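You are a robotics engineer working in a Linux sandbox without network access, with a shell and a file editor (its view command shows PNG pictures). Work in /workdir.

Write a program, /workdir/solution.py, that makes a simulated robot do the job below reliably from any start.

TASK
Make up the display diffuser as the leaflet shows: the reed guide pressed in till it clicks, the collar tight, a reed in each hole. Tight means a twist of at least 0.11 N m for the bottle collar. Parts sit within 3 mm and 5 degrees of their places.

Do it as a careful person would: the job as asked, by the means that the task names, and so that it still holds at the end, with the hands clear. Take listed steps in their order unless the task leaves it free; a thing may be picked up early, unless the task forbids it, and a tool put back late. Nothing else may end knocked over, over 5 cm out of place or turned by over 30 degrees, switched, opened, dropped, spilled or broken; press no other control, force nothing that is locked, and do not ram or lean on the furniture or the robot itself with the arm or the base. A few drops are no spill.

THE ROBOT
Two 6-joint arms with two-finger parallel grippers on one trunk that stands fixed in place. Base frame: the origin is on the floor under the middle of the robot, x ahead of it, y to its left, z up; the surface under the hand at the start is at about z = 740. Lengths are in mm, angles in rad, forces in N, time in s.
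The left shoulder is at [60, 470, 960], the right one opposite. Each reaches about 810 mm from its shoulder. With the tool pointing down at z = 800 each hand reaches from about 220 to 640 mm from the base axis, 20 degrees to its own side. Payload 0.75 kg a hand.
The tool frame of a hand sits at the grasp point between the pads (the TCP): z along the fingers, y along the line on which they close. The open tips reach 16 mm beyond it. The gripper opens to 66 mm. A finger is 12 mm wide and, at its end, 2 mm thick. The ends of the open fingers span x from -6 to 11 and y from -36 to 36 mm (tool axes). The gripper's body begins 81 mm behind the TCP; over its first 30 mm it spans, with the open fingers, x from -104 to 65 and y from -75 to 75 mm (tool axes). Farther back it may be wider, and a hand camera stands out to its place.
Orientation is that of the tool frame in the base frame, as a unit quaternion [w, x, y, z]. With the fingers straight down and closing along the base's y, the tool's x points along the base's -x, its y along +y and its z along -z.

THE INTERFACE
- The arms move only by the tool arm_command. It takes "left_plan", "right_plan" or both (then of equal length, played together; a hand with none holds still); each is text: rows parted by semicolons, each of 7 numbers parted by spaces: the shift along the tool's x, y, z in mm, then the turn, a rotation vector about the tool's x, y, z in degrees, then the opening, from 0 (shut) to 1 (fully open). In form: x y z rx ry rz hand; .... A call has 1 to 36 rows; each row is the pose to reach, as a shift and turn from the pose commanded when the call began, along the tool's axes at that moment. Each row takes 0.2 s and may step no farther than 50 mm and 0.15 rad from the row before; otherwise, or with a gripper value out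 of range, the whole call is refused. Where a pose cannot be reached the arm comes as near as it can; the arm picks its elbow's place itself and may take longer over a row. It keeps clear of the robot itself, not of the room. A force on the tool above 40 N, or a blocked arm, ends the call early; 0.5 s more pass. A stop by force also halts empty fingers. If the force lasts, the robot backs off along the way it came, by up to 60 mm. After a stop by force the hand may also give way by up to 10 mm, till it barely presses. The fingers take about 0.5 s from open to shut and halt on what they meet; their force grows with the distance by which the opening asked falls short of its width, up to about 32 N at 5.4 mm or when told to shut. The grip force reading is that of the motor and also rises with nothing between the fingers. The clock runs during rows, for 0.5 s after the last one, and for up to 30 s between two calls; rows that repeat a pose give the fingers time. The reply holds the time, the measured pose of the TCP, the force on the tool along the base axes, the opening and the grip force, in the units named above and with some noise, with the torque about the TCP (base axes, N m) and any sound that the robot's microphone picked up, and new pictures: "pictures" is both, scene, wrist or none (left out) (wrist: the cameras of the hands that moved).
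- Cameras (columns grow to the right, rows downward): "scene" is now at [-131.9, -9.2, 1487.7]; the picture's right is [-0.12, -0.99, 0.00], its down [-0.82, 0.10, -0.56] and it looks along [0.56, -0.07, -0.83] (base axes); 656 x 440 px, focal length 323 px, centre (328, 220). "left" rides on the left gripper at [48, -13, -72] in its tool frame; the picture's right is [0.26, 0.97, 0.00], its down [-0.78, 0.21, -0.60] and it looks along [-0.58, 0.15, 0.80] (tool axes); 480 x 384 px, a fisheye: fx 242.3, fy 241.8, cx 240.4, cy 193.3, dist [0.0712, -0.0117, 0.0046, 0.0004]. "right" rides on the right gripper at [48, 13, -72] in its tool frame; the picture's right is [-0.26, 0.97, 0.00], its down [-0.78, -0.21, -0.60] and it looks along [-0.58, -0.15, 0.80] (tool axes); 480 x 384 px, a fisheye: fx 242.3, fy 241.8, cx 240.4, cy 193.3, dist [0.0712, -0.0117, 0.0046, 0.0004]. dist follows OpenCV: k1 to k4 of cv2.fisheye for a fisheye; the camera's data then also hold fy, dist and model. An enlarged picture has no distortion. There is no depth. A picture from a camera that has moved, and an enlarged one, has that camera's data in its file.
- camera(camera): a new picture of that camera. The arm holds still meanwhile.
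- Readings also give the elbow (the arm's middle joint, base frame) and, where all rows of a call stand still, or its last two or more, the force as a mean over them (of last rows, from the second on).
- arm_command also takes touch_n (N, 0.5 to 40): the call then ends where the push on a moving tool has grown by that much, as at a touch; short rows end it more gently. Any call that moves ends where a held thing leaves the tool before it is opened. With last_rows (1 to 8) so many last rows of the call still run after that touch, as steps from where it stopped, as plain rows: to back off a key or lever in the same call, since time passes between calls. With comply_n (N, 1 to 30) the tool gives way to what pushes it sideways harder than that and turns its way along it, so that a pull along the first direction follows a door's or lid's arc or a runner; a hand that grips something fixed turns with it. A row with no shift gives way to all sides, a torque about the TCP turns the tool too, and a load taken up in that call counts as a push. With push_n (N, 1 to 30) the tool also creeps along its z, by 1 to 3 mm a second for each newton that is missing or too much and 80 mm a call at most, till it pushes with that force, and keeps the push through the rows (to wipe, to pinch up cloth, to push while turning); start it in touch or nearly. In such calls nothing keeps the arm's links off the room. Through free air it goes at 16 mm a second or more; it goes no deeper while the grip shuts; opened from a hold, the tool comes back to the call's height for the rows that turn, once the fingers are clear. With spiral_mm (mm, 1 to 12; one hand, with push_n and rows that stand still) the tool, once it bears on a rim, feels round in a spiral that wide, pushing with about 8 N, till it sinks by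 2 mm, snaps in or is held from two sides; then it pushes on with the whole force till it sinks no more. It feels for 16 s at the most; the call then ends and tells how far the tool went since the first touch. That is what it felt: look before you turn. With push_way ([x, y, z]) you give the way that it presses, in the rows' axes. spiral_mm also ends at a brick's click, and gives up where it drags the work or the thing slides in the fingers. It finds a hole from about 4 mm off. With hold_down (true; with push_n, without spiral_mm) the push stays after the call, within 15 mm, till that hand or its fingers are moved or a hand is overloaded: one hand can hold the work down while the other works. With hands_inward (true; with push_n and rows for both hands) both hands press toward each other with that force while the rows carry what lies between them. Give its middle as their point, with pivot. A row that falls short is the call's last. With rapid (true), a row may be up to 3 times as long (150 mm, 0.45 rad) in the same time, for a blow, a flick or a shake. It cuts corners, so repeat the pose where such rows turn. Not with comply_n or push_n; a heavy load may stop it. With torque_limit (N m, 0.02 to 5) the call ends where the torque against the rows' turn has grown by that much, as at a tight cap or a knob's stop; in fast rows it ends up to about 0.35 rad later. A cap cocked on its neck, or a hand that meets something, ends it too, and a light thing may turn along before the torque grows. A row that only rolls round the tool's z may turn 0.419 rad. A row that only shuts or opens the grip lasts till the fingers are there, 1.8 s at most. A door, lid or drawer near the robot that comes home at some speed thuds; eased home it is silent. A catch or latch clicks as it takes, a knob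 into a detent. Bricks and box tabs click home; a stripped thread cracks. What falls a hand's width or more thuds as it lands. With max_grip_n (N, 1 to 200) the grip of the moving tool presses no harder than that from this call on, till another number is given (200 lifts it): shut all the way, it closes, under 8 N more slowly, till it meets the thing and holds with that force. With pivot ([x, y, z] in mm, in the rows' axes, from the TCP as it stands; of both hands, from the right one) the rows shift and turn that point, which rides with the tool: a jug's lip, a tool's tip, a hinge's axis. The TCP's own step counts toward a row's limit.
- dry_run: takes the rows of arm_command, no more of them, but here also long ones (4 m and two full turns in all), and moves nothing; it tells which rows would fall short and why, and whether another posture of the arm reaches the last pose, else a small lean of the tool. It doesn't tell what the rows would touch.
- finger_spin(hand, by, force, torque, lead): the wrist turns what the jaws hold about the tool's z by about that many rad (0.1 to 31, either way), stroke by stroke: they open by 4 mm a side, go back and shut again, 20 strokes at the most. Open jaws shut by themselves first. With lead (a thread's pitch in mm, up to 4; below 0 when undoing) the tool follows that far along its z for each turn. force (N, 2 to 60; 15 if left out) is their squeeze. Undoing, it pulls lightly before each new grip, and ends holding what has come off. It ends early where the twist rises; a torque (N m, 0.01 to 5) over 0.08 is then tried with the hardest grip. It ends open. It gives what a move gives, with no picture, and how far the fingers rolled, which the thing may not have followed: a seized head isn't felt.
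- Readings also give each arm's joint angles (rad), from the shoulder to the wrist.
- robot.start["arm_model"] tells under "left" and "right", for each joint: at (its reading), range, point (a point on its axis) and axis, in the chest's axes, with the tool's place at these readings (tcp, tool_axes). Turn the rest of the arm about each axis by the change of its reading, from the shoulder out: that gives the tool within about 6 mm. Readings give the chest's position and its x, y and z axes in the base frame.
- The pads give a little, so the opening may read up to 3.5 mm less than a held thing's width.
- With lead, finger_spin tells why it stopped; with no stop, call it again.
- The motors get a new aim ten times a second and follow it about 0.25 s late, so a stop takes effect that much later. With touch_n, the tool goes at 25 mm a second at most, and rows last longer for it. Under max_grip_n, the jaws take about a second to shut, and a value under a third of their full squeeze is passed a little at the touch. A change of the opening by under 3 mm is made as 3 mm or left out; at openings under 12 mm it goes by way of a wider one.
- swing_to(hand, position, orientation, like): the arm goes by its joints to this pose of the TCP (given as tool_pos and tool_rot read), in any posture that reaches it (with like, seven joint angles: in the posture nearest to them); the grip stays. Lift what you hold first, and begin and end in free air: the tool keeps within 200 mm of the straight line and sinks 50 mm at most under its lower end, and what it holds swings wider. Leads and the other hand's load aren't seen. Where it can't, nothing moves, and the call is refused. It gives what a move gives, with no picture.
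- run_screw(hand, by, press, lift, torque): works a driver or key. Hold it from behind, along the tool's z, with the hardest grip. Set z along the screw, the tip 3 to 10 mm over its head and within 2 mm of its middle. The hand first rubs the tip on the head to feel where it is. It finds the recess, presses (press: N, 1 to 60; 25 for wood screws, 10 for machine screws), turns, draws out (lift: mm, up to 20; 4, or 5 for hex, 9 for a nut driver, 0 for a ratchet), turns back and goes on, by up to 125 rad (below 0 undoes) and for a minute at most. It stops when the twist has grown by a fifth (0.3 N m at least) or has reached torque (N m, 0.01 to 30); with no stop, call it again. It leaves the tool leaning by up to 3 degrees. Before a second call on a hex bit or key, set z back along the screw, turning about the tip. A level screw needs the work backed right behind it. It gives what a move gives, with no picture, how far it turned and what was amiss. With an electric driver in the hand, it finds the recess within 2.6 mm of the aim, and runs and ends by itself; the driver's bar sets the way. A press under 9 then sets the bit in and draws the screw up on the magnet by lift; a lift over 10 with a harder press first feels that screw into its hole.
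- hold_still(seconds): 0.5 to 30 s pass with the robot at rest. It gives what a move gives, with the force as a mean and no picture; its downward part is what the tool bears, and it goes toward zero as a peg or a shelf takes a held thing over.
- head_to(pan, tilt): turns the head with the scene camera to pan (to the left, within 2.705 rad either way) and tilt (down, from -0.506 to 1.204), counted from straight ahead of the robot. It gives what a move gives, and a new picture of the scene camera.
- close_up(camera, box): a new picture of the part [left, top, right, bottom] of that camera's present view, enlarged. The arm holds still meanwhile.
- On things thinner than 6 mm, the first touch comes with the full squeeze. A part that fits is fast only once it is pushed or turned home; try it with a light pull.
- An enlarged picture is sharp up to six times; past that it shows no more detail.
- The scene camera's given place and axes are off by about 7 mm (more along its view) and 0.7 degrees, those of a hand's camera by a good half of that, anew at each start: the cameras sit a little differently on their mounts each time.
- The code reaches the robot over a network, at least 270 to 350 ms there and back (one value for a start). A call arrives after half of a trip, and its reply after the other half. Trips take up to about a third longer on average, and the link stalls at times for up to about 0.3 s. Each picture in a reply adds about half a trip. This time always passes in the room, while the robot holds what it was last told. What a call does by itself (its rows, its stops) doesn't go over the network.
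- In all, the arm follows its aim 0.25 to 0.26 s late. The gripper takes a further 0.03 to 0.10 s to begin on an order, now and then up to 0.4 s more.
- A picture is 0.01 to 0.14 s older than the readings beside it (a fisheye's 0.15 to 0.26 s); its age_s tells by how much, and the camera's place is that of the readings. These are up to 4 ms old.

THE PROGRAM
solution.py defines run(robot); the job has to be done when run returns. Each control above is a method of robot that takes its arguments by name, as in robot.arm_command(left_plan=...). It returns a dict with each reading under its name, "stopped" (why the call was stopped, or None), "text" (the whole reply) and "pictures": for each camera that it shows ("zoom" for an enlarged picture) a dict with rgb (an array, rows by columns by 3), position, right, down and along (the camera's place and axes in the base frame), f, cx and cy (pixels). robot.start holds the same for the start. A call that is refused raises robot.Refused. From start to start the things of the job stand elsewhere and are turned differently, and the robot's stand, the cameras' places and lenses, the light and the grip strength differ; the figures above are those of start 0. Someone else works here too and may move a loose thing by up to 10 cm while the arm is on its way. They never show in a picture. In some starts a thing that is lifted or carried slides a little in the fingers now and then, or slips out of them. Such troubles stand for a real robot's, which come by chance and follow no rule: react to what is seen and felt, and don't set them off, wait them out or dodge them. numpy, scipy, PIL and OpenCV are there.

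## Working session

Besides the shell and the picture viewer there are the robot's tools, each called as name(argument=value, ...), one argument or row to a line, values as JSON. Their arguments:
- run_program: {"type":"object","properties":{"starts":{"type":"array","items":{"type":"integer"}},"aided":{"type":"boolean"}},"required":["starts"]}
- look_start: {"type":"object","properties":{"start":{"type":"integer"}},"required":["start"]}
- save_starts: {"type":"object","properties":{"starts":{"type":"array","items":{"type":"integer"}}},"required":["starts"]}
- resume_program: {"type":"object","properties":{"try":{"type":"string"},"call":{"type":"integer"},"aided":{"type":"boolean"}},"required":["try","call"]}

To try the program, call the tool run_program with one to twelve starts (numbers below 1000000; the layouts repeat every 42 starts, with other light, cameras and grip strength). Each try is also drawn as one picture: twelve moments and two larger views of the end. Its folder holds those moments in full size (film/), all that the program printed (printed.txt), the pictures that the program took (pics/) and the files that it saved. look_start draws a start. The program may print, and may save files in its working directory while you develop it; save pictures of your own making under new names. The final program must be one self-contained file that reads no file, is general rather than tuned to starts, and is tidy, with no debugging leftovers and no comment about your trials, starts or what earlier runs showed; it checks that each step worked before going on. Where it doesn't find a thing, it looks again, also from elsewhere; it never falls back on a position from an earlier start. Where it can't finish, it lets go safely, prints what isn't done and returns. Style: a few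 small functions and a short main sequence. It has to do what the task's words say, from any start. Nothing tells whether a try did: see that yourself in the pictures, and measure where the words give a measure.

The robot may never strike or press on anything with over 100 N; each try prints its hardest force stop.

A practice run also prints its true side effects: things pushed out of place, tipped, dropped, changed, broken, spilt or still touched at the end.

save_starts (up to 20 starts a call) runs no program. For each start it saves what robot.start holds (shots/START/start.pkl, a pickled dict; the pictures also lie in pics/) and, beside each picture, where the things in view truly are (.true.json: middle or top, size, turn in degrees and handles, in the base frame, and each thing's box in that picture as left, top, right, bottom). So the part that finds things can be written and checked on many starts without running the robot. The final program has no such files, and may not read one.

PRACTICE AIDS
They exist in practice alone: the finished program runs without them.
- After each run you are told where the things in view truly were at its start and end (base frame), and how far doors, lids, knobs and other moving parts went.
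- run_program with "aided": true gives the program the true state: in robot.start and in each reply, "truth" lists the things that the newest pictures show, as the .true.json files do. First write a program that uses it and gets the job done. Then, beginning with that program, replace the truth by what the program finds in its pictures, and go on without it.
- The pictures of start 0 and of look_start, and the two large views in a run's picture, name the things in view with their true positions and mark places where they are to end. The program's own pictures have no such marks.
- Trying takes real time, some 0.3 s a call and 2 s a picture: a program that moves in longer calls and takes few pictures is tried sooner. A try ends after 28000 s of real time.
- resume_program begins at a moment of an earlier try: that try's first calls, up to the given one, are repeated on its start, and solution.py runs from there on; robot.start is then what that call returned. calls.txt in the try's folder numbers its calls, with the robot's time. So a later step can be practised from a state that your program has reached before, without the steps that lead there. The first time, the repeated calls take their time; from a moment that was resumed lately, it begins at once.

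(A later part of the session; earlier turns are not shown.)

```bash
cd /workdir; cat src/p7_hands.py
```

```text
# ---------------------------------------------------------------- moving and looking

def travel(bench, arm, p, R):
    """Take a hand to a pose, clear of everything on the bench."""
    goal = arm.joints(p, R)
    for _ in range(3):
        if arm.follow(np.repeat(arm.aims(way_to(bench, arm, goal, TABLE + (25 if arm.held else 130))), 2, 0)):
            return arm.swing(goal)
        if arm.reply['stopped']:
            break
    raise Setback('the %s arm was stopped on its way' % arm.name)


def parking(arm):
    return arm.shoulder + [250, 0, 90], facing(0, 0)


def park(bench, but=()):
    """Get the arms out of the way."""
    for arm in bench.arms:
        if arm not in but and not arm.parked:
            travel(bench, arm, *parking(arm))
            arm.parked = True


def visit(bench, arm, p, R, opening=JAWS, staying=None):
    park(bench, [arm, staying])
    arm.grip(opening)
    travel(bench, arm, p, R)


def calibrate(bench, arm):
    """Look at the board from postures that differ as much as they can."""
    board = bench.board
    swing, pitch, roll, along, far = grid([-0.6, 0, 0.6], [-0.3, 0, 0.3, 0.6], [-0.9, 0, 0.9], [-100, 0, 100], [230, 320])
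    target = board.seat + along[:, None] * board.R[:, 1]
    R = facing(bearing(target - arm.shoulder) + swing, pitch, roll + swing)
    p = viewing(arm, target, far, R)
    q = arm.joints(p, R)
    q = q[within(q) & (q[:, 2] < 2.3) & (q[:, 4] > 0.5) & (p[:, 2] > 900) & (p[:, 1] * arm.side > -200) &
          (p[:, 0] > 260) & (p[:, 0] < board.centre[0] + 110)]
    spread = q * [3, 2, 2, 1.5, 1.5, 0.7]
    choice, gaps = length(spread - spread.mean(0)).argmin(), np.inf
    for _ in range(min(len(q), 14)):
        visit(bench, arm, *arm.pose(q[choice]))
        arm.look(board)
        if len(arm.sightings) == 8:
            return
        gaps = np.minimum(gaps, length(spread - spread[choice]))
        choice = gaps.argmax()
    if len(arm.sightings) < 4:
        raise Failed('the %s hand cannot make out the board' % arm.name)


def set_up(robot):
    arms = [Arm(robot, 'left'), Arm(robot, 'right')]
    for arm in arms:
        arm.swing(arm.joints(*parking(arm)))
        arm.parked = True
    bench = Bench(Scene(robot), arms)
    for arm in arms:
        calibrate(bench, arm)
    return bench


def plain(body):
    """Whether the pictures leave no doubt about this fit."""
    return body.merit > 3.0 and body.allround > 0.3 and body.merit * body.support > (1.6 if body.shape is BOTTLE else 2.1)


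def look_at(bench, point, distance, radius, but=()):
    """A close-up from the hand that sees a point best."""
    arm, p, R = vantage(bench, nearest_first(bench, point), point, distance, 20, but)
    visit(bench, arm, p, R)
    return arm.picture(point, radius).without(arm.solids()[:2])


def lookouts(bench):
    """Sets of pictures of the table: from the head, then from the hands, first of what the platform hides."""
    park(bench)
    yield bench.tiles()
    x, y = bench.board.centre[:2]
    strip = box(bench.platform.p[0] + 30, y + np.array([200, 60, -80, -220, 340]), FELT + 11)
    rest = box([x - 100, x + 20, x + 140], y + np.array([100, -100, 300, -300]), FELT + 11)
    for point in [*strip, *rest]:
        try:
            yield [look_at(bench, point, 260, 125)]
        except Setback:
            continue


def make_out(bench, view, guess):
    """The part near a guess, if the picture shows it plainly and it is not the other small part."""
    shape = guess.shape
    rivals = [shape] if shape is BOTTLE else [shape, COLLAR if shape is GUIDE else GUIDE]
    rough = [bench.resting(view, rival, guess.p, 0.3 * shape.height + 8) for rival in rivals]
    rough.append(Body(shape, view.on_level(view.project(rough[0].p), bench.fallen(rough[0]).p[2])))
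    part = max([search_near([view], guess, 12, 0.08)] + [search_near([view], body, 4, 0.08) for body in rough], key=worth)
    return part if part.shape is shape and plain(part) else None


def inspect(bench, guess):
    """The part that a hand's camera finds where it is guessed to be, or None."""
    shape = guess.shape
    bench.parts[shape] = guess
    return make_out(bench, look_at(bench, guess.p, 170 + shape.height / 2, 1.5 * shape.size + 20, [guess]), guess)


def locate(bench, shape):
    """Find a part: where it was last seen, or else wherever the cameras show it."""
    if bench.sure and shape in bench.parts:
        return bench.parts[shape]
    part = shape in bench.parts and inspect(bench, bench.parts[shape])
    places = lookouts(bench)
    while not part:
        bench.parts.pop(shape, None)
        views = next(places, None)
        if views is None:
            raise Failed('the %s is nowhere to be seen' % shape.name)
        guesses = bench.guesses(views, shape, 10)[:3] if len(views) > 1 else bench.guesses(views, shape, 5)[:1]
        part = next(filter(None, (inspect(bench, guess) for guess in guesses if guess.merit > 1.8)), None)
    bench.parts[shape], bench.sure = part, True
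    return part


def misplacement(view, body, rise):
    """How far from its known place a picture shows an upright body that may be so far off in height, or None."""
    steps = np.arange(-8, 9)
    seen = search([view], [body], box(steps, steps, 0), 0.8, [2, 2, rise, 0.001, 0.001, 0.001], 1)
    return seen.p - body.p if seen.support > 0.45 and seen.count > 30 else None


def find_plinth(bench):
    """Look for the plinth where it was last seen, or else round about."""
    plinth, spread = bench.plinth, [3, 3, 0.01, 0.001, 0.001, 0.05]
    cells, rough, fine = np.arange(-120, 121, 40), np.arange(-20, 21, 2.5), np.arange(-8, 9)

    def fitted(view, guess):
        hidden = [body.hull() + guess.p - plinth.p for body in stack(bench)[1:]]
        return search([view.without(hidden)], [guess], box(fine, fine, 0), 1.0, spread, 1)

    seen = fitted(bench.scene.picture(plinth.p, 90).without_robot(), plinth)
    if seen.support < 0.65:
        view = bench.scene.picture(plinth.p, 210).without_robot()
        guesses = [Body(PLINTH, plinth.p + [x, y, 0], turn(yaw * UP) @ plinth.R)
                   for x, y, yaw in box(cells, cells, np.linspace(-0.4, 0.4, 9))]
        guess = search([view], guesses, box(rough, rough, 0), 2.0, spread, 4)
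        seen = max((fitted(view, guess.moved(shift)) for shift in box((0, -16, 16), 0, 0)), key=worth)
    if seen.support > 0.65:
        bench.shift_plinth((seen.p - plinth.p) * (1 - UP))
        plinth.R = seen.R


def anchored(bench, arm, eye, target, around, radius, hide=()):
    """Close-ups from the head and from the hand eye that agree on where the target stands."""
    far, near = (camera.picture(around, radius).without(arm.solids()) for camera in (bench.scene, eye))
    moved = misplacement(far.without(hide), target, 0.01)
    if moved is not None:
        bench.shift_plinth(moved * (1 - UP))
    parts, sighted = [body.hull() for body in bench.parts.values()], False
    for body, rise, hidden in ((bench.plinth, 1.5, [*hide, *parts]), (target, 0.01, hide)):
        error = misplacement(near.without(hidden), body, rise)
        if error is not None:
            near, sighted = near.placed(near.p - error, near.R), True
            eye.errors[12:15] -= error
    if not sighted or (moved is None and error is None):
        raise Setback('the %s is not where it was' % target.shape.name)
    return [near] if moved is None else [far, near]


# ---------------------------------------------------------------- taking and putting

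def clasp(arm, part, held, R):
    """From a little way back, bring the pads round a part and shut them."""
    p, way = part.p - R @ held.p, R[:, 2]
    if not (arm.glide(p - run_up(held) * way, R) and arm.glide(p - 12 * way, R)):
        raise Setback('the hand was stopped on its way to the %s' % part.shape.name)
    arm.poise(p - 6 * way, R, way=way, within=1.0)
    if not arm.feel(6 * way):
        arm.ease()
    arm.grip(0)
    arm.rest()
    if not 1.0 < arm.width / part.shape.radius < 2.3:
        raise Setback('the fingers have not got the %s' % part.shape.name)
    arm.carry(part)


def reed_near(view, reed):
    """Find a lying reed again: first its line, then where that line ends."""
    turned = [Body(REED, reed.p, turn(yaw * UP) @ reed.R) for yaw in (0, -0.02, 0.02)]
    seen = search([view], turned, np.outer(np.arange(-9, 10), np.cross(reed.axis, UP)), 0.8, [1, 1, 0.3, 0.002, 0.002, 0.02], 3)
    steps, side = np.arange(-15, 15.1, 0.5), 4 * unit(np.cross(seen.axis, view.p - seen.p))
    axis = seen.at(np.outer(steps, UP) - REED.foot)
    on, left, right = (view.sample(view.tone[..., 0], view.project(axis + k * side)) for k in (0, 1, -1))
    ridge = on - np.maximum(left, right)
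    seen.p += steps[np.argmax(np.cumsum(ridge - ridge[:8].mean() / 2) - 0.2 * np.abs(steps))] * seen.axis
    return seen


def take(bench, pick, part, staying=None):
    """Look at a part once more from just above it, take it and lift it."""
    arm, held, shape = pick.arm, pick.held, part.shape
    visit(bench, arm, pick.p - run_up(held) * pick.R[:, 2], pick.R, opening_for(shape), staying)
    if shape is REED:
        seen = reed_near(arm.picture(part.at(70 * UP), 90).without(arm.solids()[:2]), part)
    else:
        seen = search_near([arm.picture(part.p, 1.25 * shape.size + 14).without(arm.solids()[:2])], part, 7, 0.06)
    if seen.merit * seen.support < 1:
        bench.missed += [part] if shape is REED else []
        raise Setback('the %s is no longer where it was' % shape.name)
    clasp(arm, seen, held, turn_onto(part.axis, seen.axis) @ pick.R)
    p, R = arm.pose()
    arm.glide(p - 40 * R[:, 2], R)


def check_grip(arm):
    """See how the part lies in the hand; true if it was made out."""
    part = arm.carried()
    view = arm.picture(part.p, 1.25 * part.shape.size + 14).without(arm.solids()[:2])
    seen = search_again([view], arm.carried(), part.shape.height / 2)
    made_out = seen.support > 0.45 and seen.merit > 1.2
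    if made_out:
        arm.carry(seen)
    return made_out


def let_go(bench, arm):
    """Open the fingers and draw back from the part."""
    arm.ease()
    part, back = arm.carried(), run_up(arm.held)
    p, R = arm.pose()
    arm.grip(opening_for(part.shape))
    arm.glide(p - back * R[:, 2], R)
    if part.shape is not REED:
        bench.parts[part.shape] = part


def put_down(bench, arm, taker):
    """Put the held part on a free place where the taker reaches it, as upright as can be."""
    _, p, R = best_stop(bench, [arm, taker], arm.held)
    if p is None:
        raise Setback('there is no place to put the %s down' % arm.held.shape.name)
    travel(bench, arm, p + 20 * UP, R)
    arm.poise(p + 7 * UP, R, within=2.0)
    arm.feel(-60 * UP)
    let_go(bench, arm)


def fetch(bench, shape, centre, most_lean):
    """Get a part into a hand that can fit it with its middle at this point; on the way it is put down and turned as needed."""
    for _ in range(6):
        part = locate(bench, shape)
        pick, direct = next_move(bench, part, centre, most_lean)
        take(bench, pick, part)
        del bench.parts[shape]
        check_grip(pick.arm)
        if direct and abs(lean_of(pick.arm.held)) < most_lean + 0.15:
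            return pick.arm
        put_down(bench, pick.arm, nearest_first(bench, centre)[0])
        bench.sure = False
    raise Setback('the %s will not stand upright' % shape.name)


def upright(arm, R, point):
    """The tool pose, near to these axes, at which the held part stands upright with its foot at a point."""
    R = turn_onto(R @ arm.held.axis, UP) @ R
    return point - R @ arm.held.at(arm.held.shape.foot), R


def lower_into(bench, arm, target, height, depth, least):
    """Line the held part up over a rim so high above the target's middle, and lower it till it stops, at least so deep."""
    shape, rim = arm.held.shape, target.p + height * UP
    others = [body for body in stack(bench)[1:] if body is not target]
    _, _, R = best_placing(bench, arm, arm.held, rim - depth * UP - shape.foot, 0, stack(bench), rim)
    travel(bench, arm, *upright(arm, R, rim + 16 * UP))
    nudge = np.zeros(3)
    for attempt in range(10):
        part = arm.carried()
        hide = [body.hull() for body in (part, *others)]
        seen = search_again(anchored(bench, arm, arm, target, (part.p + target.p) / 2, target.shape.size + 40, hide),
                            arm.carried(), shape.height / 2)
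        slid = length(seen.p - arm.carried().p) > 10 or angle(seen.axis, part.axis) > 0.35
        if seen.support > 0.52:
            arm.carry(seen)
        if slid or seen.merit < 1.2:
            raise Setback('the %s does not lie in the fingers as it did' % shape.name)
        rim, foot = target.p + height * UP, arm.held.at(shape.foot)
        p, R = upright(arm, R, rim + 5 * UP + nudge)
        miss = length(arm.off(p, R, foot)[:2])
        if miss > 0.5 or not attempt:
            arm.poise(p, R, foot)
        if miss < 1.5 and attempt:
            arm.feel(-(depth + 11) * UP)
            if rim[2] - arm.carried().at(shape.foot)[2] > (least if attempt < 3 else min(least, 4)):
                return
            nudge = turn(2.4 * UP) @ nudge if nudge.any() else -1.1 * unit(arm.off(p, R, foot) * (1 - UP))
            arm.poise(*upright(arm, R, rim + 5 * UP + nudge), foot)
    raise Setback('the %s does not go in' % shape.name)
```

```bash
cd /workdir; cat src/p8_job.py; cat src/p0_head.py
```

```text
# ---------------------------------------------------------------- the job

THREAD_PITCH, TIGHT = 3.0, 0.16
BOTTLE_HEIGHT, NECK, GUIDE_HEIGHT, COLLAR_HEIGHT = 43.0, 43.0, 43.5, 41.5


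def height_on(bench, arm, shape, target, height):
    """How high above the target's middle two cameras show a part, if it stands straight there."""
    hide = [body.hull() for body in bench.parts.values() if body.shape is not target.shape]
    views = anchored(bench, arm, arm, target, target.p + height / 2 * UP, target.shape.size + 40, hide)
    seen = search_again(views, Body(shape, target.p + height * UP))
    if seen.support < 0.35 or seen.merit < 2.5 or length((seen.p - target.p)[:2]) > 4 or angle(seen.axis, UP) > 0.2:
        raise Setback('the %s does not sit straight on the %s' % (shape.name, target.shape.name))
    bench.parts[shape] = Body(shape, seen.p)
    return seen.p[2] - target.p[2]


def on_neck(bench, shape):
    part, bottle = locate(bench, shape), bench.parts[BOTTLE]
    return length((part.p - bottle.p)[:2]) < 6 and angle(part.axis, UP) < 0.2


def seat_bottle(bench):
    plinth = bench.plinth
    arm = fetch(bench, BOTTLE, plinth.p + BOTTLE_HEIGHT * UP, 0.75)
    lower_into(bench, arm, plinth, 17, 17, 13)
    let_go(bench, arm)
    if abs(height_on(bench, arm, BOTTLE, plinth, BOTTLE_HEIGHT) - BOTTLE_HEIGHT) > 2.5:
        raise Setback('the bottle is not down in the recess')
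    bench.parts[BOTTLE].p[2] = plinth.p[2] + BOTTLE_HEIGHT


def clicked(bench):
    return any('snap' in arm.heard for arm in bench.arms)


def press_home(bench, arm, bottle):
    """Press on the middle of the guide with the shut fingers till it clicks, or bears more than the click takes."""
    spin, lean = grid(np.arange(24) * np.pi / 12, np.arange(-0.4, 0.41, 0.1))
    R, face = facing(spin, lean), (GUIDE_HEIGHT + GUIDE.height / 2) * UP
    tips = np.column_stack([3 + 5 * np.clip(lean / 0.1, -1, 1), 0 * lean, 0 * lean + 16.5])
    hand = face - np.einsum('nij,nj->ni', R, tips)
    best = np.argmin(rate(bench, arm, bottle.p + hand, R, 0, 30, [bottle, bench.parts[GUIDE]]) + np.abs(lean))
    hand, R, tip = hand[best], R[best], tips[best]
    visit(bench, arm, bottle.p + hand + 30 * UP, R)
    height_on(bench, arm, GUIDE, bottle, GUIDE_HEIGHT + 1)
    arm.grip(0)
    arm.poise(bottle.p + hand + 6 * UP, R, tip, within=1.0)
    arm.feel(-14 * UP)
    forces = [0.0, 0.0]
    while len(forces) < 30 and min(forces[-2:]) < (12 if clicked(bench) else 32) and arm.bear(2.0, bottle.p + face, tip):
        forces.append(arm.force[2])
    arm.ease()
    arm.glide(bottle.p + hand + 30 * UP, R)
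    arm.grip(JAWS)
    if not clicked(bench) and max(forces) < 30:
        raise Setback('the reed guide has not clicked')


def seat_guide(bench):
    bottle = bench.parts[BOTTLE]
    arm = nearest_first(bench, bottle.p)[0]
    if not clicked(bench) and not on_neck(bench, GUIDE):
        arm = fetch(bench, GUIDE, bottle.p + GUIDE_HEIGHT * UP, 0.45)
        lower_into(bench, arm, bottle, NECK, 6, 2)
        let_go(bench, arm)
    press_home(bench, arm, bottle)
    if height_on(bench, arm, GUIDE, bottle, GUIDE_HEIGHT) > GUIDE_HEIGHT + 3:
        raise Setback('the reed guide has not gone home')
    bench.parts[GUIDE].p = bottle.p + GUIDE_HEIGHT * UP


def twist(arm, press, most):
    """Turn the held collar clockwise as far as the arm goes, bearing down on it; true if it got tight."""
    (p, R), middle, path = arm.pose(), arm.carried().p, [arm.q]
    for turned in np.arange(0.1, most, 0.1):
        Q = turn(-turned * UP)
        q = arm.joints(middle + Q @ (p - middle) - turned / (2 * np.pi) * THREAD_PITCH * UP, Q @ R, path[-1])
        if not within(q):
            break
        path.append(q)
    for share in (0.5, 1):
        arm.load = -share * press
        arm.follow([path[0] + arm.sag(path[0])])
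    aims, twists, tight = arm.aims(path), [], False
    for k in range(1, len(aims), 4):
        free = arm.follow(aims[k:k + 4])
        twists.append(arm.torque[2])
        tight = len(twists) > 2 and np.mean(twists[-3:]) > arm.drag + TIGHT and min(twists[-3:]) > arm.drag + TIGHT / 2
        if tight or not free:
            break
    arm.load = 0.0
    if len(twists) > 2:
        arm.drag = min(arm.drag, np.median(twists))
    return tight


def best_stroke(bench, arm, collar):
    """The hold on the collar, and the tool's axes, from which the hand can turn it far with little lean."""
    spins, strokes = bearing(collar.p - arm.base) + np.arange(2.4, -2.41, -0.1), []
    for lean in np.arange(0, 0.61, 0.1):
        own = facing(0, lean).T
        held, R = Body(COLLAR, PAD * UP - COLLAR.grips[0] * own[:, 2], own), facing(spins, lean)
        p = collar.p - R @ held.p
        free = rate(bench, arm, p, R, opening_for(COLLAR), run_up(held), bench.parts.values()) < SQUEEZE
        bounds = np.flatnonzero(np.diff(np.r_[0, free, 0])).reshape(-1, 2)
        strokes += [(0.1 * (end - start - 1) - 4 * lean, 0.1 * (end - start - 1), held, R[start]) for start, end in bounds]
    if not strokes:
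        raise Failed('no hand can turn the collar')
    return max(strokes, key=lambda stroke: stroke[0])[1:]


def tighten(bench, arm, bottle):
    """Turn the collar, stroke by stroke, till it is down and the twist has risen enough; once down, bear on it harder."""
    tight, press = False, 19
    for _ in range(24):
        collar = bench.parts[COLLAR]
        span, held, R = best_stroke(bench, arm, collar)
        if not tight:
            visit(bench, arm, collar.p - R @ held.p - run_up(held) * R[:, 2], R, opening_for(COLLAR))
        height = height_on(bench, arm, COLLAR, bottle, max(collar.p[2] - bottle.p[2], COLLAR_HEIGHT))
        if tight and height < COLLAR_HEIGHT + 4:
            return
        if tight:
            raise Setback('the collar is stuck before it is down')
        clasp(arm, Body(COLLAR, bottle.p + max(height, COLLAR_HEIGHT) * UP), held, R)
        tight = twist(arm, press, span)
        let_go(bench, arm)
        press = min(press + 2 * (height < COLLAR_HEIGHT + 1), 27)
    raise Setback('the collar does not get tight')


def screw_collar(bench):
    bottle = bench.parts[BOTTLE]
    arm = nearest_first(bench, bottle.p)[0]
    if not on_neck(bench, COLLAR):
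        arm = fetch(bench, COLLAR, bottle.p + (COLLAR_HEIGHT + 6) * UP, 0.45)
        lower_into(bench, arm, bottle, GUIDE_HEIGHT + GUIDE.height / 2, 16, 5)
        twist(arm, 10, 2.5)
        let_go(bench, arm)
    tighten(bench, arm, bottle)
    bench.parts[COLLAR].p = bottle.p + COLLAR_HEIGHT * UP


def watch(bench, watcher):
    """Put a hand's camera beside the bottle, across the sight of the head's."""
    R = facing(-watcher.side * np.pi / 2, 0.3)
    travel(bench, watcher, bench.parts[COLLAR].p + [0, 200 * watcher.side, 160] - R @ watcher.mount[0], R)


def find_holes(bench, arm, watcher):
    """The top of the guide, turned so that its holes lie where the pictures are darkest."""
    collar = bench.parts[COLLAR]
    views = anchored(bench, arm, watcher, collar, collar.p + 10 * UP, 35)
    mouths = [Body(MOUTH, collar.p + 10 * UP, turn(yaw * UP)) for yaw in np.radians(np.arange(0, 72, 3))]
    mouth = min(mouths, key=lambda mouth: sum(view.sample(view.tone, view.project(mouth.at(MOUTH.holes - UP))).sum()
                                              for view in views))
    mouth = search(views, [mouth], np.zeros((1, 3)), 0.8, [1, 1, 0.01, 0.001, 0.001, 0.05], 1)
    if mouth.support < 0.4:
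        raise Setback('the holes of the guide are not to be seen')
    return mouth


def find_reeds(bench):
    """Look for the reeds that are still loose."""
    for views in lookouts(bench):
        bench.lying = bench.reeds_in(views)[:len(MOUTH.holes) - len(bench.standing)]
        bench.lying = [reed for reed in bench.lying if reed.merit > 0.45]
        if bench.lying:
            return
    raise Failed('a reed is nowhere to be seen')


def take_reed(bench, arm, watcher):
    """Take the loose reed that is easiest to take, by one of its ends."""
    ways = []
    for k, reed in enumerate(list(bench.lying)):
        for R in (reed.R, reed.R * [1, -1, -1]):
            bench.lying[k] = Body(REED, reed.p, R)
            ways += [(pick.cost + 2 * abs(lean_of(pick.held) - np.pi / 2) - 3 * reed.merit, k, R, pick)
                     for pick in picks(bench, arm, bench.lying[k], np.radians([60, 75, 90, 105]))]
        bench.lying[k] = reed
    if not ways:
        raise Setback('no reed can be taken')
    _, k, R, pick = min(ways, key=lambda way: way[0])
    aside = (pick.p[1] - bench.plinth.p[1]) * arm.side > 60
    take(bench, pick, Body(REED, bench.lying.pop(k).p, R), watcher if aside else None)


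def hanging(arm, point):
    """The tool pose at which the held reed hangs straight down with its tip at a point."""
    p = point
    for _ in range(3):
        p, R = upright(arm, facing(bearing(p - arm.base), lean_of(arm.held)), point)
    return p, R


def sight_reed(bench, arm, watcher, mouth):
    """See from two sides how the reed hangs; true if it was about as thought."""
    reed, bunch = arm.carried(), mouth.p + COLLAR.corners * [0.65, 0.65, 5] + 60 * UP
    views = anchored(bench, arm, watcher, mouth, mouth.p + 70 * UP, 115, [body.hull() for body in (reed, *bench.standing)])
    views = [view.without([bunch] if bench.standing else []) for view in views]
    pad, across, steps = reed.at(REED.grips[0] * UP), arm.pose()[1][:, 1], np.arange(-8, 9)
    swings = [turn(a * across + b * np.cross(across, UP)) for a, b, _ in box(np.arange(-0.2, 0.21, 0.02), (-0.02, 0, 0.02), 0)]
    seen = search(views, [Body(REED, pad + Q @ (reed.p - pad), Q @ reed.R) for Q in swings], box(steps, steps, 0), 1.0,
                  [2, 2, 0.01, 0.02, 0.02, 0.02], 4)
    if len(views) < 2 or seen.support < 0.5:
        return False
    arm.carry(seen)
    return angle(seen.axis, reed.axis) < 0.03


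def stand_reed(bench, arm, watcher, mouth, hole):
    """Lower the held reed through a hole of the mouth and let it go; a light grip keeps it from springing aside."""
    beside = mouth.p + [-28, 28 * arm.side, 28]
    travel(bench, arm, *hanging(arm, beside))
    for _ in range(8):
        if sight_reed(bench, arm, watcher, mouth):
            arm.glide(*hanging(arm, mouth.at(hole) + 20 * UP))
            arm.poise(*hanging(arm, mouth.at(hole) + 9 * UP), arm.held.at(REED.foot))
            if arm.feel(-22 * UP):
                break
            arm.glide(*hanging(arm, mouth.at(hole) + 25 * UP))
        arm.glide(*hanging(arm, beside))
    else:
        raise Setback('the reed does not go into its hole')
    p, R = hanging(arm, mouth.at(hole) - 70 * UP)
    arm.glide(p, R, step=6, max_grip_n=LIGHT_GRIP)
    arm.grip(14)
    back = heading(bearing(-R[:, 2]))
    arm.glide(p + 25 * UP + 10 * back, R)
    arm.glide(p + 50 * UP + 100 * back, R)


def filled(view, mouth, hole):
    """Whether the tan of a reed crosses the pale far rim of a hole."""
    colours = cv2.GaussianBlur(view.rgb + np.float32(4), (0, 0), 1)
    rim = mouth.at(hole) + 2.8 * heading(bearing(mouth.p - view.p) + np.linspace(-0.7, 0.7, 13))
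    rim, face = (view.sample(colours, view.project(points)) for points in (rim, mouth.at(circle([0, 0, 0], 4.5, 40)[0])))
    pale = np.percentile(face, 90, 0)
    return np.max(rim[:, 0] / rim[:, 2]) > 1.27 * pale[0] / pale[2]


def empty_holes(bench, arm):
    """Look which holes have no reed yet; first come those that the arm and the head's camera find at the back."""
    mouth = bench.mouth
    view = bench.scene.picture(mouth.p, 60).without(arm.solids())
    moved = misplacement(view.without([reed.hull() for reed in bench.standing]), mouth, 0.01)
    if moved is None:
        raise Setback('the holes of the guide are not where they were')
    bench.shift_plinth(moved * (1 - UP))
    front = unit((arm.base - mouth.p) * (1 - UP)) + 0.5 * unit((view.p - mouth.p) * (1 - UP))
    bench.standing = [Body(REED, mouth.at(hole) + 10 * UP) for hole in MOUTH.holes if filled(view, mouth, hole)]
    return sorted((hole for hole in MOUTH.holes if not filled(view, mouth, hole)), key=lambda hole: mouth.at(hole) @ front)


def add_reed(bench):
    """Stand a reed in the next empty hole."""
    arm, watcher = nearest_first(bench, bench.rails[1].p)
    if not bench.mouth:
        find_reeds(bench)
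        watch(bench, watcher)
        bench.mouth = find_holes(bench, arm, watcher)
    holes = empty_holes(bench, arm)
    if not holes:
        return
    if not bench.lying:
        find_reeds(bench)
    take_reed(bench, arm, watcher)
    if watcher.parked:
        watch(bench, watcher)
    stand_reed(bench, arm, watcher, bench.mouth, holes[0])
    if len(empty_holes(bench, arm)) >= len(holes):
        raise Setback('the reed does not stand in its hole')


def free_hand(bench, arm):
    """Put down what a hand holds, draw it back and park it."""
    if arm.held:
        if arm.held.shape is not REED and not check_grip(arm):
            arm.carry(arm.carried().moved(-arm.held.shape.height / 2 * UP))
        put_down(bench, arm, arm)
    elif not arm.parked:
        arm.grip(max(arm.opening, min(arm.width + 20, JAWS)))
        p, R = arm.pose()
        if within(arm.joints(p - 30 * R[:, 2], R, arm.q)):
            arm.glide(p - 30 * R[:, 2], R)
    park(bench, [other for other in bench.arms if other is not arm])


def recover(bench):
    """After a setback, get the hands empty and out of the way, and doubt all that was seen."""
    for arm in 3 * bench.arms:
        try:
            free_hand(bench, arm)
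        except Setback as setback:
            print('Setback:', setback)
        if arm.lost and arm.lost.shape is not REED:
            bench.parts[arm.lost.shape] = bench.fallen(arm.lost)
        arm.lost = None
    bench.sure, bench.lying = False, []


def survey(bench):
    for shape in (BOTTLE, GUIDE, COLLAR):
        locate(bench, shape)


def persevere(bench, step, tries=6):
    """Do a step, and after a setback do it again."""
    for _ in range(tries):
        try:
            return step(bench)
        except Setback as setback:
            print('Setback:', setback)
            recover(bench)
            find_plinth(bench)
    raise Failed('too many setbacks')


def build(bench, steps):
    """Work through the steps, and strike each off when it is done."""
    try:
        while steps:
            persevere(bench, steps[0][0])
            del steps[0]
    except Failed:
        recover(bench)
        raise
    park(bench)


def run(robot):
    steps = [(survey, 'finding the parts'), (seat_bottle, 'the bottle'), (seat_guide, 'the reed guide'),
             (screw_collar, 'the collar')] + [(add_reed, 'a reed')] * len(MOUTH.holes)
    try:
        build(set_up(robot), steps)
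    except (Failed, Setback, robot.Refused) as reason:
        print('Stopped: %s. Not done: %s.' % (reason, ', '.join(name for _, name in steps) or 'parking the arms'))
"""Make up the display diffuser: bottle, reed guide, collar, five reeds."""
import copy
from collections import namedtuple
from functools import lru_cache

import cv2
import numpy as np
from scipy.optimize import least_squares
from scipy.spatial import ConvexHull
from scipy.spatial.transform import Rotation

UP = np.array([0.0, 0.0, 1.0])


class Failed(Exception):
    """The job cannot be finished."""


class Setback(Exception):
    """A try at a step has come to nothing."""


# ---------------------------------------------------------------- geometry

def unit(v):
    v = np.asarray(v, float)
    return v / (np.linalg.norm(v, axis=-1, keepdims=True) + 1e-12)


def length(v):
    return np.linalg.norm(v, axis=-1)


def turn(vector):
    return Rotation.from_rotvec(vector).as_matrix()


def turn_of(matrix):
    return Rotation.from_matrix(matrix).as_rotvec()


def turn_onto(a, b):
    """The least turn that takes direction a onto direction b."""
    return turn(unit(np.cross(a, b)) * angle(a, b))


def angle(a, b):
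    return np.arccos(np.clip(np.sum(unit(a) * unit(b), -1), -1, 1))


def heading(azimuth):
    return np.stack([np.cos(azimuth), np.sin(azimuth), 0.0 * azimuth], -1)


def frame(axis):
    """A frame whose z is the given axis."""
    x = unit(np.cross([0.31, 0.93, 0.17], axis))
    return np.column_stack([x, np.cross(axis, x), axis])


def line(a, b, count):
    """Points and tangents along a straight edge."""
    a, b = np.array(a, float), np.array(b, float)
    steps = (np.arange(count)[:, None] + 0.5) / count
    return a + steps * (b - a), np.tile(unit(b - a), (count, 1))


def circle(centre, radius, count):
    """Points and tangents round a level circle."""
    a = np.arange(count) * 2 * np.pi / count
    out = np.column_stack([np.cos(a), np.sin(a), 0 * a])
    return np.array(centre) + radius * out, np.cross(UP, out)


def joined(pieces):
    return tuple(np.concatenate(column) for column in zip(*pieces))


def facing(azimuth, pitch, roll=0.0):
    """The axes of a tool that leans by pitch from straight down toward azimuth."""
    return Rotation.from_euler('ZYZ', np.stack(np.broadcast_arrays(azimuth, np.pi - pitch, roll), -1)).as_matrix()


def bearing(v):
    return np.arctan2(v[..., 1], v[..., 0])


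def grid(*ranges):
    """All combinations of the values, one column for each range."""
    return [column.ravel() for column in np.meshgrid(*ranges, indexing='ij')]


def box(xs, ys, zs):
    return np.column_stack(grid(xs, ys, zs)).astype(float)


class Body:
    """A thing of some shape at the place p with the axes R."""

    def __init__(self, shape, p, R=np.eye(3)):
        self.shape, self.p, self.R = shape, np.array(p, float), R

    @property
    def axis(self):
        return self.R[:, 2]

    def at(self, points):
        return self.p + np.asarray(points) @ self.R.T

    def hull(self):
        return self.at(self.shape.corners)

    def distance(self, points):
        return self.shape.distance((points - self.p) @ self.R)

    def moved(self, shift):
        return Body(self.shape, self.p + shift, self.R)


class Block:
    """The shape of a box."""

    def __init__(self, xs, ys, zs):
        self.corners = box(xs, ys, zs)

    def distance(self, points):
        gaps = np.maximum(self.corners[0] - points, points - self.corners[-1])
        return np.maximum(np.maximum(gaps[..., 0], gaps[..., 1]), gaps[..., 2])
```

```bash
cd /workdir; cat src/p4_parts.py; cat src/p6_plan.py
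```

```text
# ---------------------------------------------------------------- the parts

class Shape:
    """A turned part, given by the corners (radius, height, sharp) of its section, counter-clockwise.

    grips are the heights above its middle at which the pads may take it, the best first.
    """

    def __init__(self, name, corners, grips, weight=0.0):
        corners = np.array(corners, float)
        self.name, self.grips, self.weight = name, grips, weight
        self.height, self.radius = corners[:, 1].max(), corners[:, 0].max()
        self.section, self.sharp = corners[:, :2] - [0, self.height / 2], corners[:, 2] > 0
        self.sides = np.roll(self.section, -1, 0) - self.section
        self.outward = unit(self.sides)[:, ::-1] * [1, -1]
        self.solid = np.zeros((1000, 400), np.uint8)
        cv2.fillPoly(self.solid, [np.int32(10 * self.section + [0, 500])], 1)
        self.solid = cv2.erode(self.solid, np.ones((3, 3)))
        self.corners = self.rings(16)[0].reshape(-1, 3)
        self.size, self.foot = np.hypot(self.radius, self.height / 2), -self.height / 2 * UP

    def distance(self, points):
        return np.maximum(np.hypot(points[..., 0], points[..., 1]) - self.radius, np.abs(points[..., 2]) - self.height / 2)

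    def holds(self, points):
        rows, columns = np.clip(10 * points[..., 2] + 500, 0, 999), np.minimum(10 * length(points[..., :2]), 399)
        return self.solid[rows.astype(int), columns.astype(int)] > 0

    def rings(self, count):
        """Points and tangents round every corner of the section."""
        out, tangents = circle([0, 0, 0], 1, count)
        points = self.section[:, None, :1] * out + self.section[:, None, 1:] * UP
        return points, np.broadcast_to(tangents, points.shape), out

    def edges(self, eye):
        """The outline and the sharp corners that an eye sees; all in the part's own frame."""
        points, tangents, out = self.rings(40)
        normals = self.outward[:, None, :1] * out + self.outward[:, None, 1:] * UP
        after, before = (np.sum(n * (eye - points), -1) > 0 for n in (normals, np.roll(normals, 1, 0)))
        shown = ((after != before) | (after & self.sharp[:, None])) & (self.section[:, :1] > 0)
        pieces = [(points[shown], tangents[shown])]
        for (r, z), (dr, dz), (nr, nz) in zip(self.section, self.sides, self.outward):
            graze = (r * nr - nz * (eye[2] - z)) / (nr * length(eye[:2]) + 1e-9)
            for swing in (1, -1) if nr > 0.1 and abs(graze) < 1 and np.hypot(dr, dz) > 2 else ():
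                way = heading(bearing(eye) + swing * np.arccos(graze))
                count = int(8 * np.hypot(dr, dz) / self.radius) + 1
                pieces.append(line(r * way + z * UP, (r + dr) * way + (z + dz) * UP, count))
        points, tangents = joined(pieces)
        sight = points[:, None] + unit(eye - points)[:, None] * np.geomspace(0.7, 2.5 * self.radius, 40)[:, None]
        free = ~self.holds(sight).any(1)
        return points[free], tangents[free]


class Reed(Shape):
    """A thin rod."""

    def __init__(self):
        super().__init__('reed', [(1.5, z, 0) for z in range(0, 201, 20)], [92.0])

    def edges(self, eye):
        side = self.radius * unit(np.cross(UP, eye))
        return joined([line(k * side + self.foot, k * side - self.foot, 100) for k in (1, -1)] +
                      [line(k * self.foot - 0.7 * side, k * self.foot + 0.7 * side, 5) for k in (1, -1)])


class Plinth(Block):
    """The block with the round recess; its frame lies in the middle of the recess's floor."""

    name, size = 'plinth', 70.0

    def __init__(self):
        super().__init__((-45, 45), (-60, 60), (-7, 17))

    def edges(self, eye):
        top = self.corners[[1, 5, 7, 3]]
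        pieces = [circle(17 * UP, RECESS_RADIUS, 48)]
        for a, b in zip(np.roll(top, 1, 0), top):
            pieces.append(line(a, b, 24))
            if np.cross(b - a, UP) @ unit(eye - a) > 0.15:
                pieces += [line(a - 24 * UP, b - 24 * UP, 16), line(a, a - 24 * UP, 5), line(b, b - 24 * UP, 5)]
        return joined(pieces)


class Leaflet(Block):
    """The standing card; its frame lies in the middle of its lower edge, with z up its face."""

    name, lean = 'leaflet', turn([0, 0.48, 0])
    face = np.array([(0, -210, 0), (0, 210, 0), (0, 210, 303), (0, -210, 303)])

    def __init__(self):
        super().__init__((0, 200), (-210, 210), (-100, 303))

    def edges(self, eye):
        return joined([line(a, b, 30) for a, b in zip(np.roll(self.face, 1, 0), self.face)])


class Mouth:
    """The top of the closed bottle: the collar's ring and the guide's five holes, from the middle of the guide's face."""

    name, size, holes = 'holes', 24.0, circle([0, 0, 0], 8.5, 5)[0]

    def edges(self, eye):
        points, tangents = COLLAR.edges(eye + 10 * UP)
        return joined([(points - 10 * UP, tangents)] + [circle(hole, 3.5, 24) for hole in self.holes])


BOTTLE = Shape('bottle', [(0, 0, 0), (27, 0, 0), (28, 1.5, 0), (28, 17.4, 1), (28, 41.8, 1), (28, 56.2, 0), (23.2, 64.2, 0),
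                          (16, 69, 1), (16, 86, 1), (13.6, 86, 1), (13.6, 40, 0), (0, 40, 0)], [-8.0, 0.0, 35.0], 2.5)
GUIDE = Shape('reed guide', [(0, 7, 0), (11.1, 7, 1), (11.1, 0, 1), (11.9, 0, 1), (12.6, 7, 1), (15, 7, 1), (15, 15, 1),
                             (0, 15, 0)], [3.5, -2.0, 7.0, -5.5])
COLLAR = Shape('collar', [(17, 0, 1), (21, 0, 1), (21, 23.3, 0), (20.3, 24, 1), (14, 24, 1), (13.2, 23.2, 0), (13.2, 22, 0),
                          (17, 22, 0)], [2.0, -4.0, 9.0])
REED, PLINTH, LEAFLET, MOUTH = Reed(), Plinth(), Leaflet(), Mouth()

# ---------------------------------------------------------------- planning

PAD = np.array([1.0, 0.0, 11.0])
SQUEEZE = 15.0
SPINS = turn(np.outer(np.arange(48) * np.pi / 24, UP))
Pick = namedtuple('Pick', 'cost arm held p R')


def within(q):
    return np.all((q > LOWEST + [0.05, 0.05, 0.15, 0.05, 0.05, 0.05]) & (q < HIGHEST - 0.05), -1)


def strain(q):
    """How awkward a posture is."""
    elbow = 2 * np.maximum(1.1 - q[..., 2], 0) + np.maximum(q[..., 2] - 2.4, 0)
    wrist = 0.3 * np.abs(q[..., 3]) + 2 * np.maximum(0.5 - np.abs(q[..., 4]), 0) + 0.1 * np.abs(q[..., 5])
    return np.where(within(q), 4 * elbow ** 2 + wrist, np.inf)


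def rate(bench, arm, p, R, opening, back=0.0, but=(), shown=None):
    """The cost of each of these tool poses; endless where the hand cannot be, or cannot come from so far back.

    A pose with hardly any room costs more than SQUEEZE.
    shown is a point that the hand should not hide from the camera on the head.
    """
    lean = angle(R[..., 2], -UP)
    cost = np.maximum(*(strain(arm.joints(p - k * R[..., 2], R)) for k in (0, back)))
    cost = np.where(lean < 1.1, cost + 0.6 * lean + 2 * np.abs(R[..., 2, 1]), np.inf)
    fit, points = np.isfinite(cost), hand_points(opening)
    if back:
        points = np.vstack([points, points[::3] - back / 2 * UP, points[::3] - back * UP])
    cloud = p[fit, None] + points @ np.swapaxes(R[fit], 1, 2)
    margin = np.minimum(3.0 - 0.07 * points[:, 2], 10)
    for body in bench.things(but):
        room = np.min(body.distance(cloud) - margin, -1)
        cost[fit] += np.where(room > -5, np.exp(-np.abs(room) / 6) + 3 * np.maximum(-room, 0) + SQUEEZE * (room < -1.5), np.inf)
    if shown is not None:
        sight = unit(bench.scene.view.p - shown)
        aside = np.where((cloud - shown) @ sight > 25, length(np.cross(cloud - shown, sight)), np.inf)
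        cost[fit] += 2 * np.exp(-aside.min(-1) / 15)
    return cost


def viewing(arm, target, distance, R):
    """Where the TCP is when the hand's camera has a target well in view."""
    return target - np.asarray(distance)[..., None] * (R @ unit([-0.3, 0.1 * arm.side, 0.95])) - R @ arm.mount[0]


def vantage(bench, arms, target, distance, radius, but=()):
    """The arm and the pose from which a ball round a point is best seen."""
    azimuth, pitch, far = grid(np.arange(12) * np.pi / 6, np.arange(-0.75, 0.8, 0.25), distance * np.array([1, 1.3, 1.7]))
    R, rim, options = facing(azimuth, pitch), circle(target, radius, 8)[0], []
    for rank, arm in enumerate(arms):
        p = viewing(arm, target, far, R)
        eyes = p + R @ arm.mount[0]
        sights = rim[:, None] + unit(eyes[:, None] - rim)[:, :, None] * np.arange(10, 160, 10)[:, None]
        hidden = np.mean(bench.room(sights, but).min(-1) < 2, -1)
        cost = rate(bench, arm, p - 15 * UP, R, JAWS) + 2 * far / distance + 6 * hidden + 0.3 * rank
        options.append((cost.min(), rank, p[cost.argmin()], R[cost.argmin()]))
    cost, rank, p, R = min(options)
    if not np.isfinite(cost):
        raise Setback('no hand can get a look')
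    return arms[rank], p, R


def opening_for(shape):
    return min(2 * shape.radius + 15, JAWS)


def run_up(held):
    """How far the hand draws back to be clear of what it holds."""
    return max(35 - held.hull()[:, 2].min(), 35) if held.shape is not REED else 40.0


def lean_of(held):
    """By how much the tool leans when it holds this part upright."""
    return np.arctan2(-held.axis[0], -held.axis[2])


def picks(bench, arm, part, leans):
    """The best way to take a part for each of these leans of the tool against the part's axis."""
    axes = facing(bearing(part.axis), np.pi - angle(part.axis, UP)) @ SPINS
    but = [part, bench.table, bench.felt] if part.shape is REED else [part]
    found = []
    for lean in leans:
        best = Pick(np.inf, arm, None, None, None)
        for rank, height in enumerate(part.shape.grips):
            if best.cost < 2 + rank ** 2:
                break
            own = facing(0, lean).T
            held, R = Body(part.shape, PAD - height * own[:, 2], own), axes @ own.T
            p = part.p - R @ held.p
            cost = rate(bench, arm, p, R, opening_for(part.shape), run_up(held), but) + rank ** 2
            if cost.min() < best.cost:
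                best = Pick(cost.min(), arm, held, p[cost.argmin()], R[cost.argmin()])
        found += [best] if best.held else []
    return found


def placings(held, centre, tilt):
    """The tool poses, all round, at which a held part has its middle at this point and this tilt."""
    lean = lean_of(held)
    R = facing(0, lean - np.copysign(tilt, lean))
    R = SPINS @ turn_onto(R @ held.axis, R @ facing(0, lean)[2]) @ R
    return centre - R @ held.p, R


def best_placing(bench, arm, held, centre, tilt, but=(), shown=None):
    """The cost and the tool pose of the best way to bring a held part there; a lying one must be takable from its top."""
    p, R = placings(held, centre, tilt)
    cost = rate(bench, arm, p, R, opening_for(held.shape), run_up(held), but, shown)
    cost[bench.room(p[:, None] + held.hull() @ np.swapaxes(R, 1, 2), [bench.table, bench.felt, *but]).min(1) < 5] = np.inf
    if tilt == np.pi / 2 and held.shape is not REED:
        again = facing(bearing(-R @ held.axis), 0.7)
        cost += np.minimum(rate(bench, arm, centre - again @ PAD, again, opening_for(held.shape), 40, but), 6)
    return cost.min(), p[cost.argmin()], R[cost.argmin()]


def free_spots(bench, arms, but=()):
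    """Level, roomy places that these arms reach with ease, the best first."""
    places = bench.board.centre + box(np.arange(-140, 161, 20), np.arange(-300, 301, 20), 0) @ bench.board.R.T
    rim = bench.felt.distance(places + 400 * UP)
    places[:, 2] = bench.floor(places)
    room = np.minimum(bench.room(places + 12 * UP, [bench.table, bench.felt, *but]), 2 * np.abs(rim))
    far = np.max([length((places - arm.base)[:, :2]) for arm in arms], 0)
    cost = np.exp((55 - room) / 25) + (np.maximum(far - 480, 0) / 100) ** 2 + 0.3 * (rim > 0)
    spots = []
    while len(spots) < 5 and np.isfinite(cost.min()):
        spots.append(places[cost.argmin()])
        cost[(length(places - spots[-1]) < 50) | (room < 40)] = np.inf
    return spots


def best_stop(bench, arms, held, but=()):
    """The cost, pose and tilt at which the first of these arms best puts a part down, as upright as it can."""
    spots = free_spots(bench, arms, but)
    for tilt in [np.pi / 2] if held.shape is REED else [0, np.pi / 2, np.pi]:
        if abs(abs(lean_of(held)) - tilt) < 1.1:
            middle = max(held.shape.radius, 10) if tilt == np.pi / 2 else held.shape.height / 2
            cost, p, R = min(((cost + 0.2 * rank, p, R) for rank, spot in enumerate(spots) for cost, p, R in
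                              [best_placing(bench, arms[0], held, spot + middle * UP, tilt, but)]), key=lambda one: one[0])
            if cost < SQUEEZE:
                return cost + 4 * tilt, p, R
    return np.inf, None, None


def nearest_first(bench, point):
    return sorted(bench.arms, key=lambda arm: length((point - arm.base)[:2]))


def stack(bench):
    """The plinth and the parts that stand on it."""
    return [body for body in (bench.plinth, *bench.parts.values()) if length((body.p - bench.plinth.p)[:2]) < RECESS_RADIUS]


def next_move(bench, part, centre, most_lean):
    """The best way to take a part, and whether it can be fitted from that hold or has to be put down first."""
    arms, moves = nearest_first(bench, centre), []
    builders = [arm for arm in arms if arm is arms[0] or length((centre - arm.base)[:2]) < 540]
    leans = [lean for lean in np.radians(np.arange(-175, 181, 5)) if abs(abs(lean) - angle(part.axis, UP)) < 1.1]
    for pick in sorted((pick for arm in arms for pick in picks(bench, arm, part, leans)), key=lambda pick: pick.cost):
        lean, least = abs(lean_of(pick.held)), min([move[0] for move in moves], default=np.inf)
        if pick.arm in builders and lean < most_lean and pick.cost < least:
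            cost = best_placing(bench, pick.arm, pick.held, centre, 0, [part, *stack(bench)], centre + part.shape.foot)[0]
            moves.append((pick.cost + cost + 3.5 * lean - 1.5 * lean_of(pick.held), pick, True))
        if pick.cost + 4 < least:
            moves.append((pick.cost + best_stop(bench, [pick.arm, arms[0]], pick.held, [part])[0] + 4, pick, False))
    cost, *move = min(moves, key=lambda move: move[0], default=[np.inf])
    if not np.isfinite(cost):
        raise Setback('no hand can take the %s' % part.shape.name)
    return move


def way_to(bench, arm, goal, lowest):
    """Joint angles that lead to the goal, no higher above this level than it takes to keep clear of everything."""
    points = np.vstack([hand_points(round(max(arm.width, arm.opening)))] + ([arm.held.hull()] if arm.held else []))
    ways = []
    for level, inward in zip(*grid(lowest + np.array([0, 30, 60, 100, 150, 220]), (0, 70))):
        stops = [arm.q, goal]
        for q in stops[:2]:
            p, R = arm.pose(q)
            rise = max(level - (p + points @ R.T)[:, 2].min(), 0)
            stops.insert(-1, np.clip(arm.joints(p + [-inward, 0, rise], R, q), LOWEST + 0.1, HIGHEST - 0.05) if rise + inward else q)
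        p, R = arm.pose(np.vstack([np.linspace(a, b, count) for a, b, count in zip(stops, stops[1:], (6, 24, 6))]))
        room = bench.room(p[:, None] + points @ np.swapaxes(R, 1, 2)).min(1)
        wanted = np.minimum(np.minimum(room[0] + 0.2 * length(p - p[0]), room[-1] + 0.2 * length(p - p[-1])), 30)
        ways.append((max(np.max(wanted - room), 3), len(ways), stops[1:]))
        if ways[-1][0] == 3:
            break
    return min(ways)[2]
```

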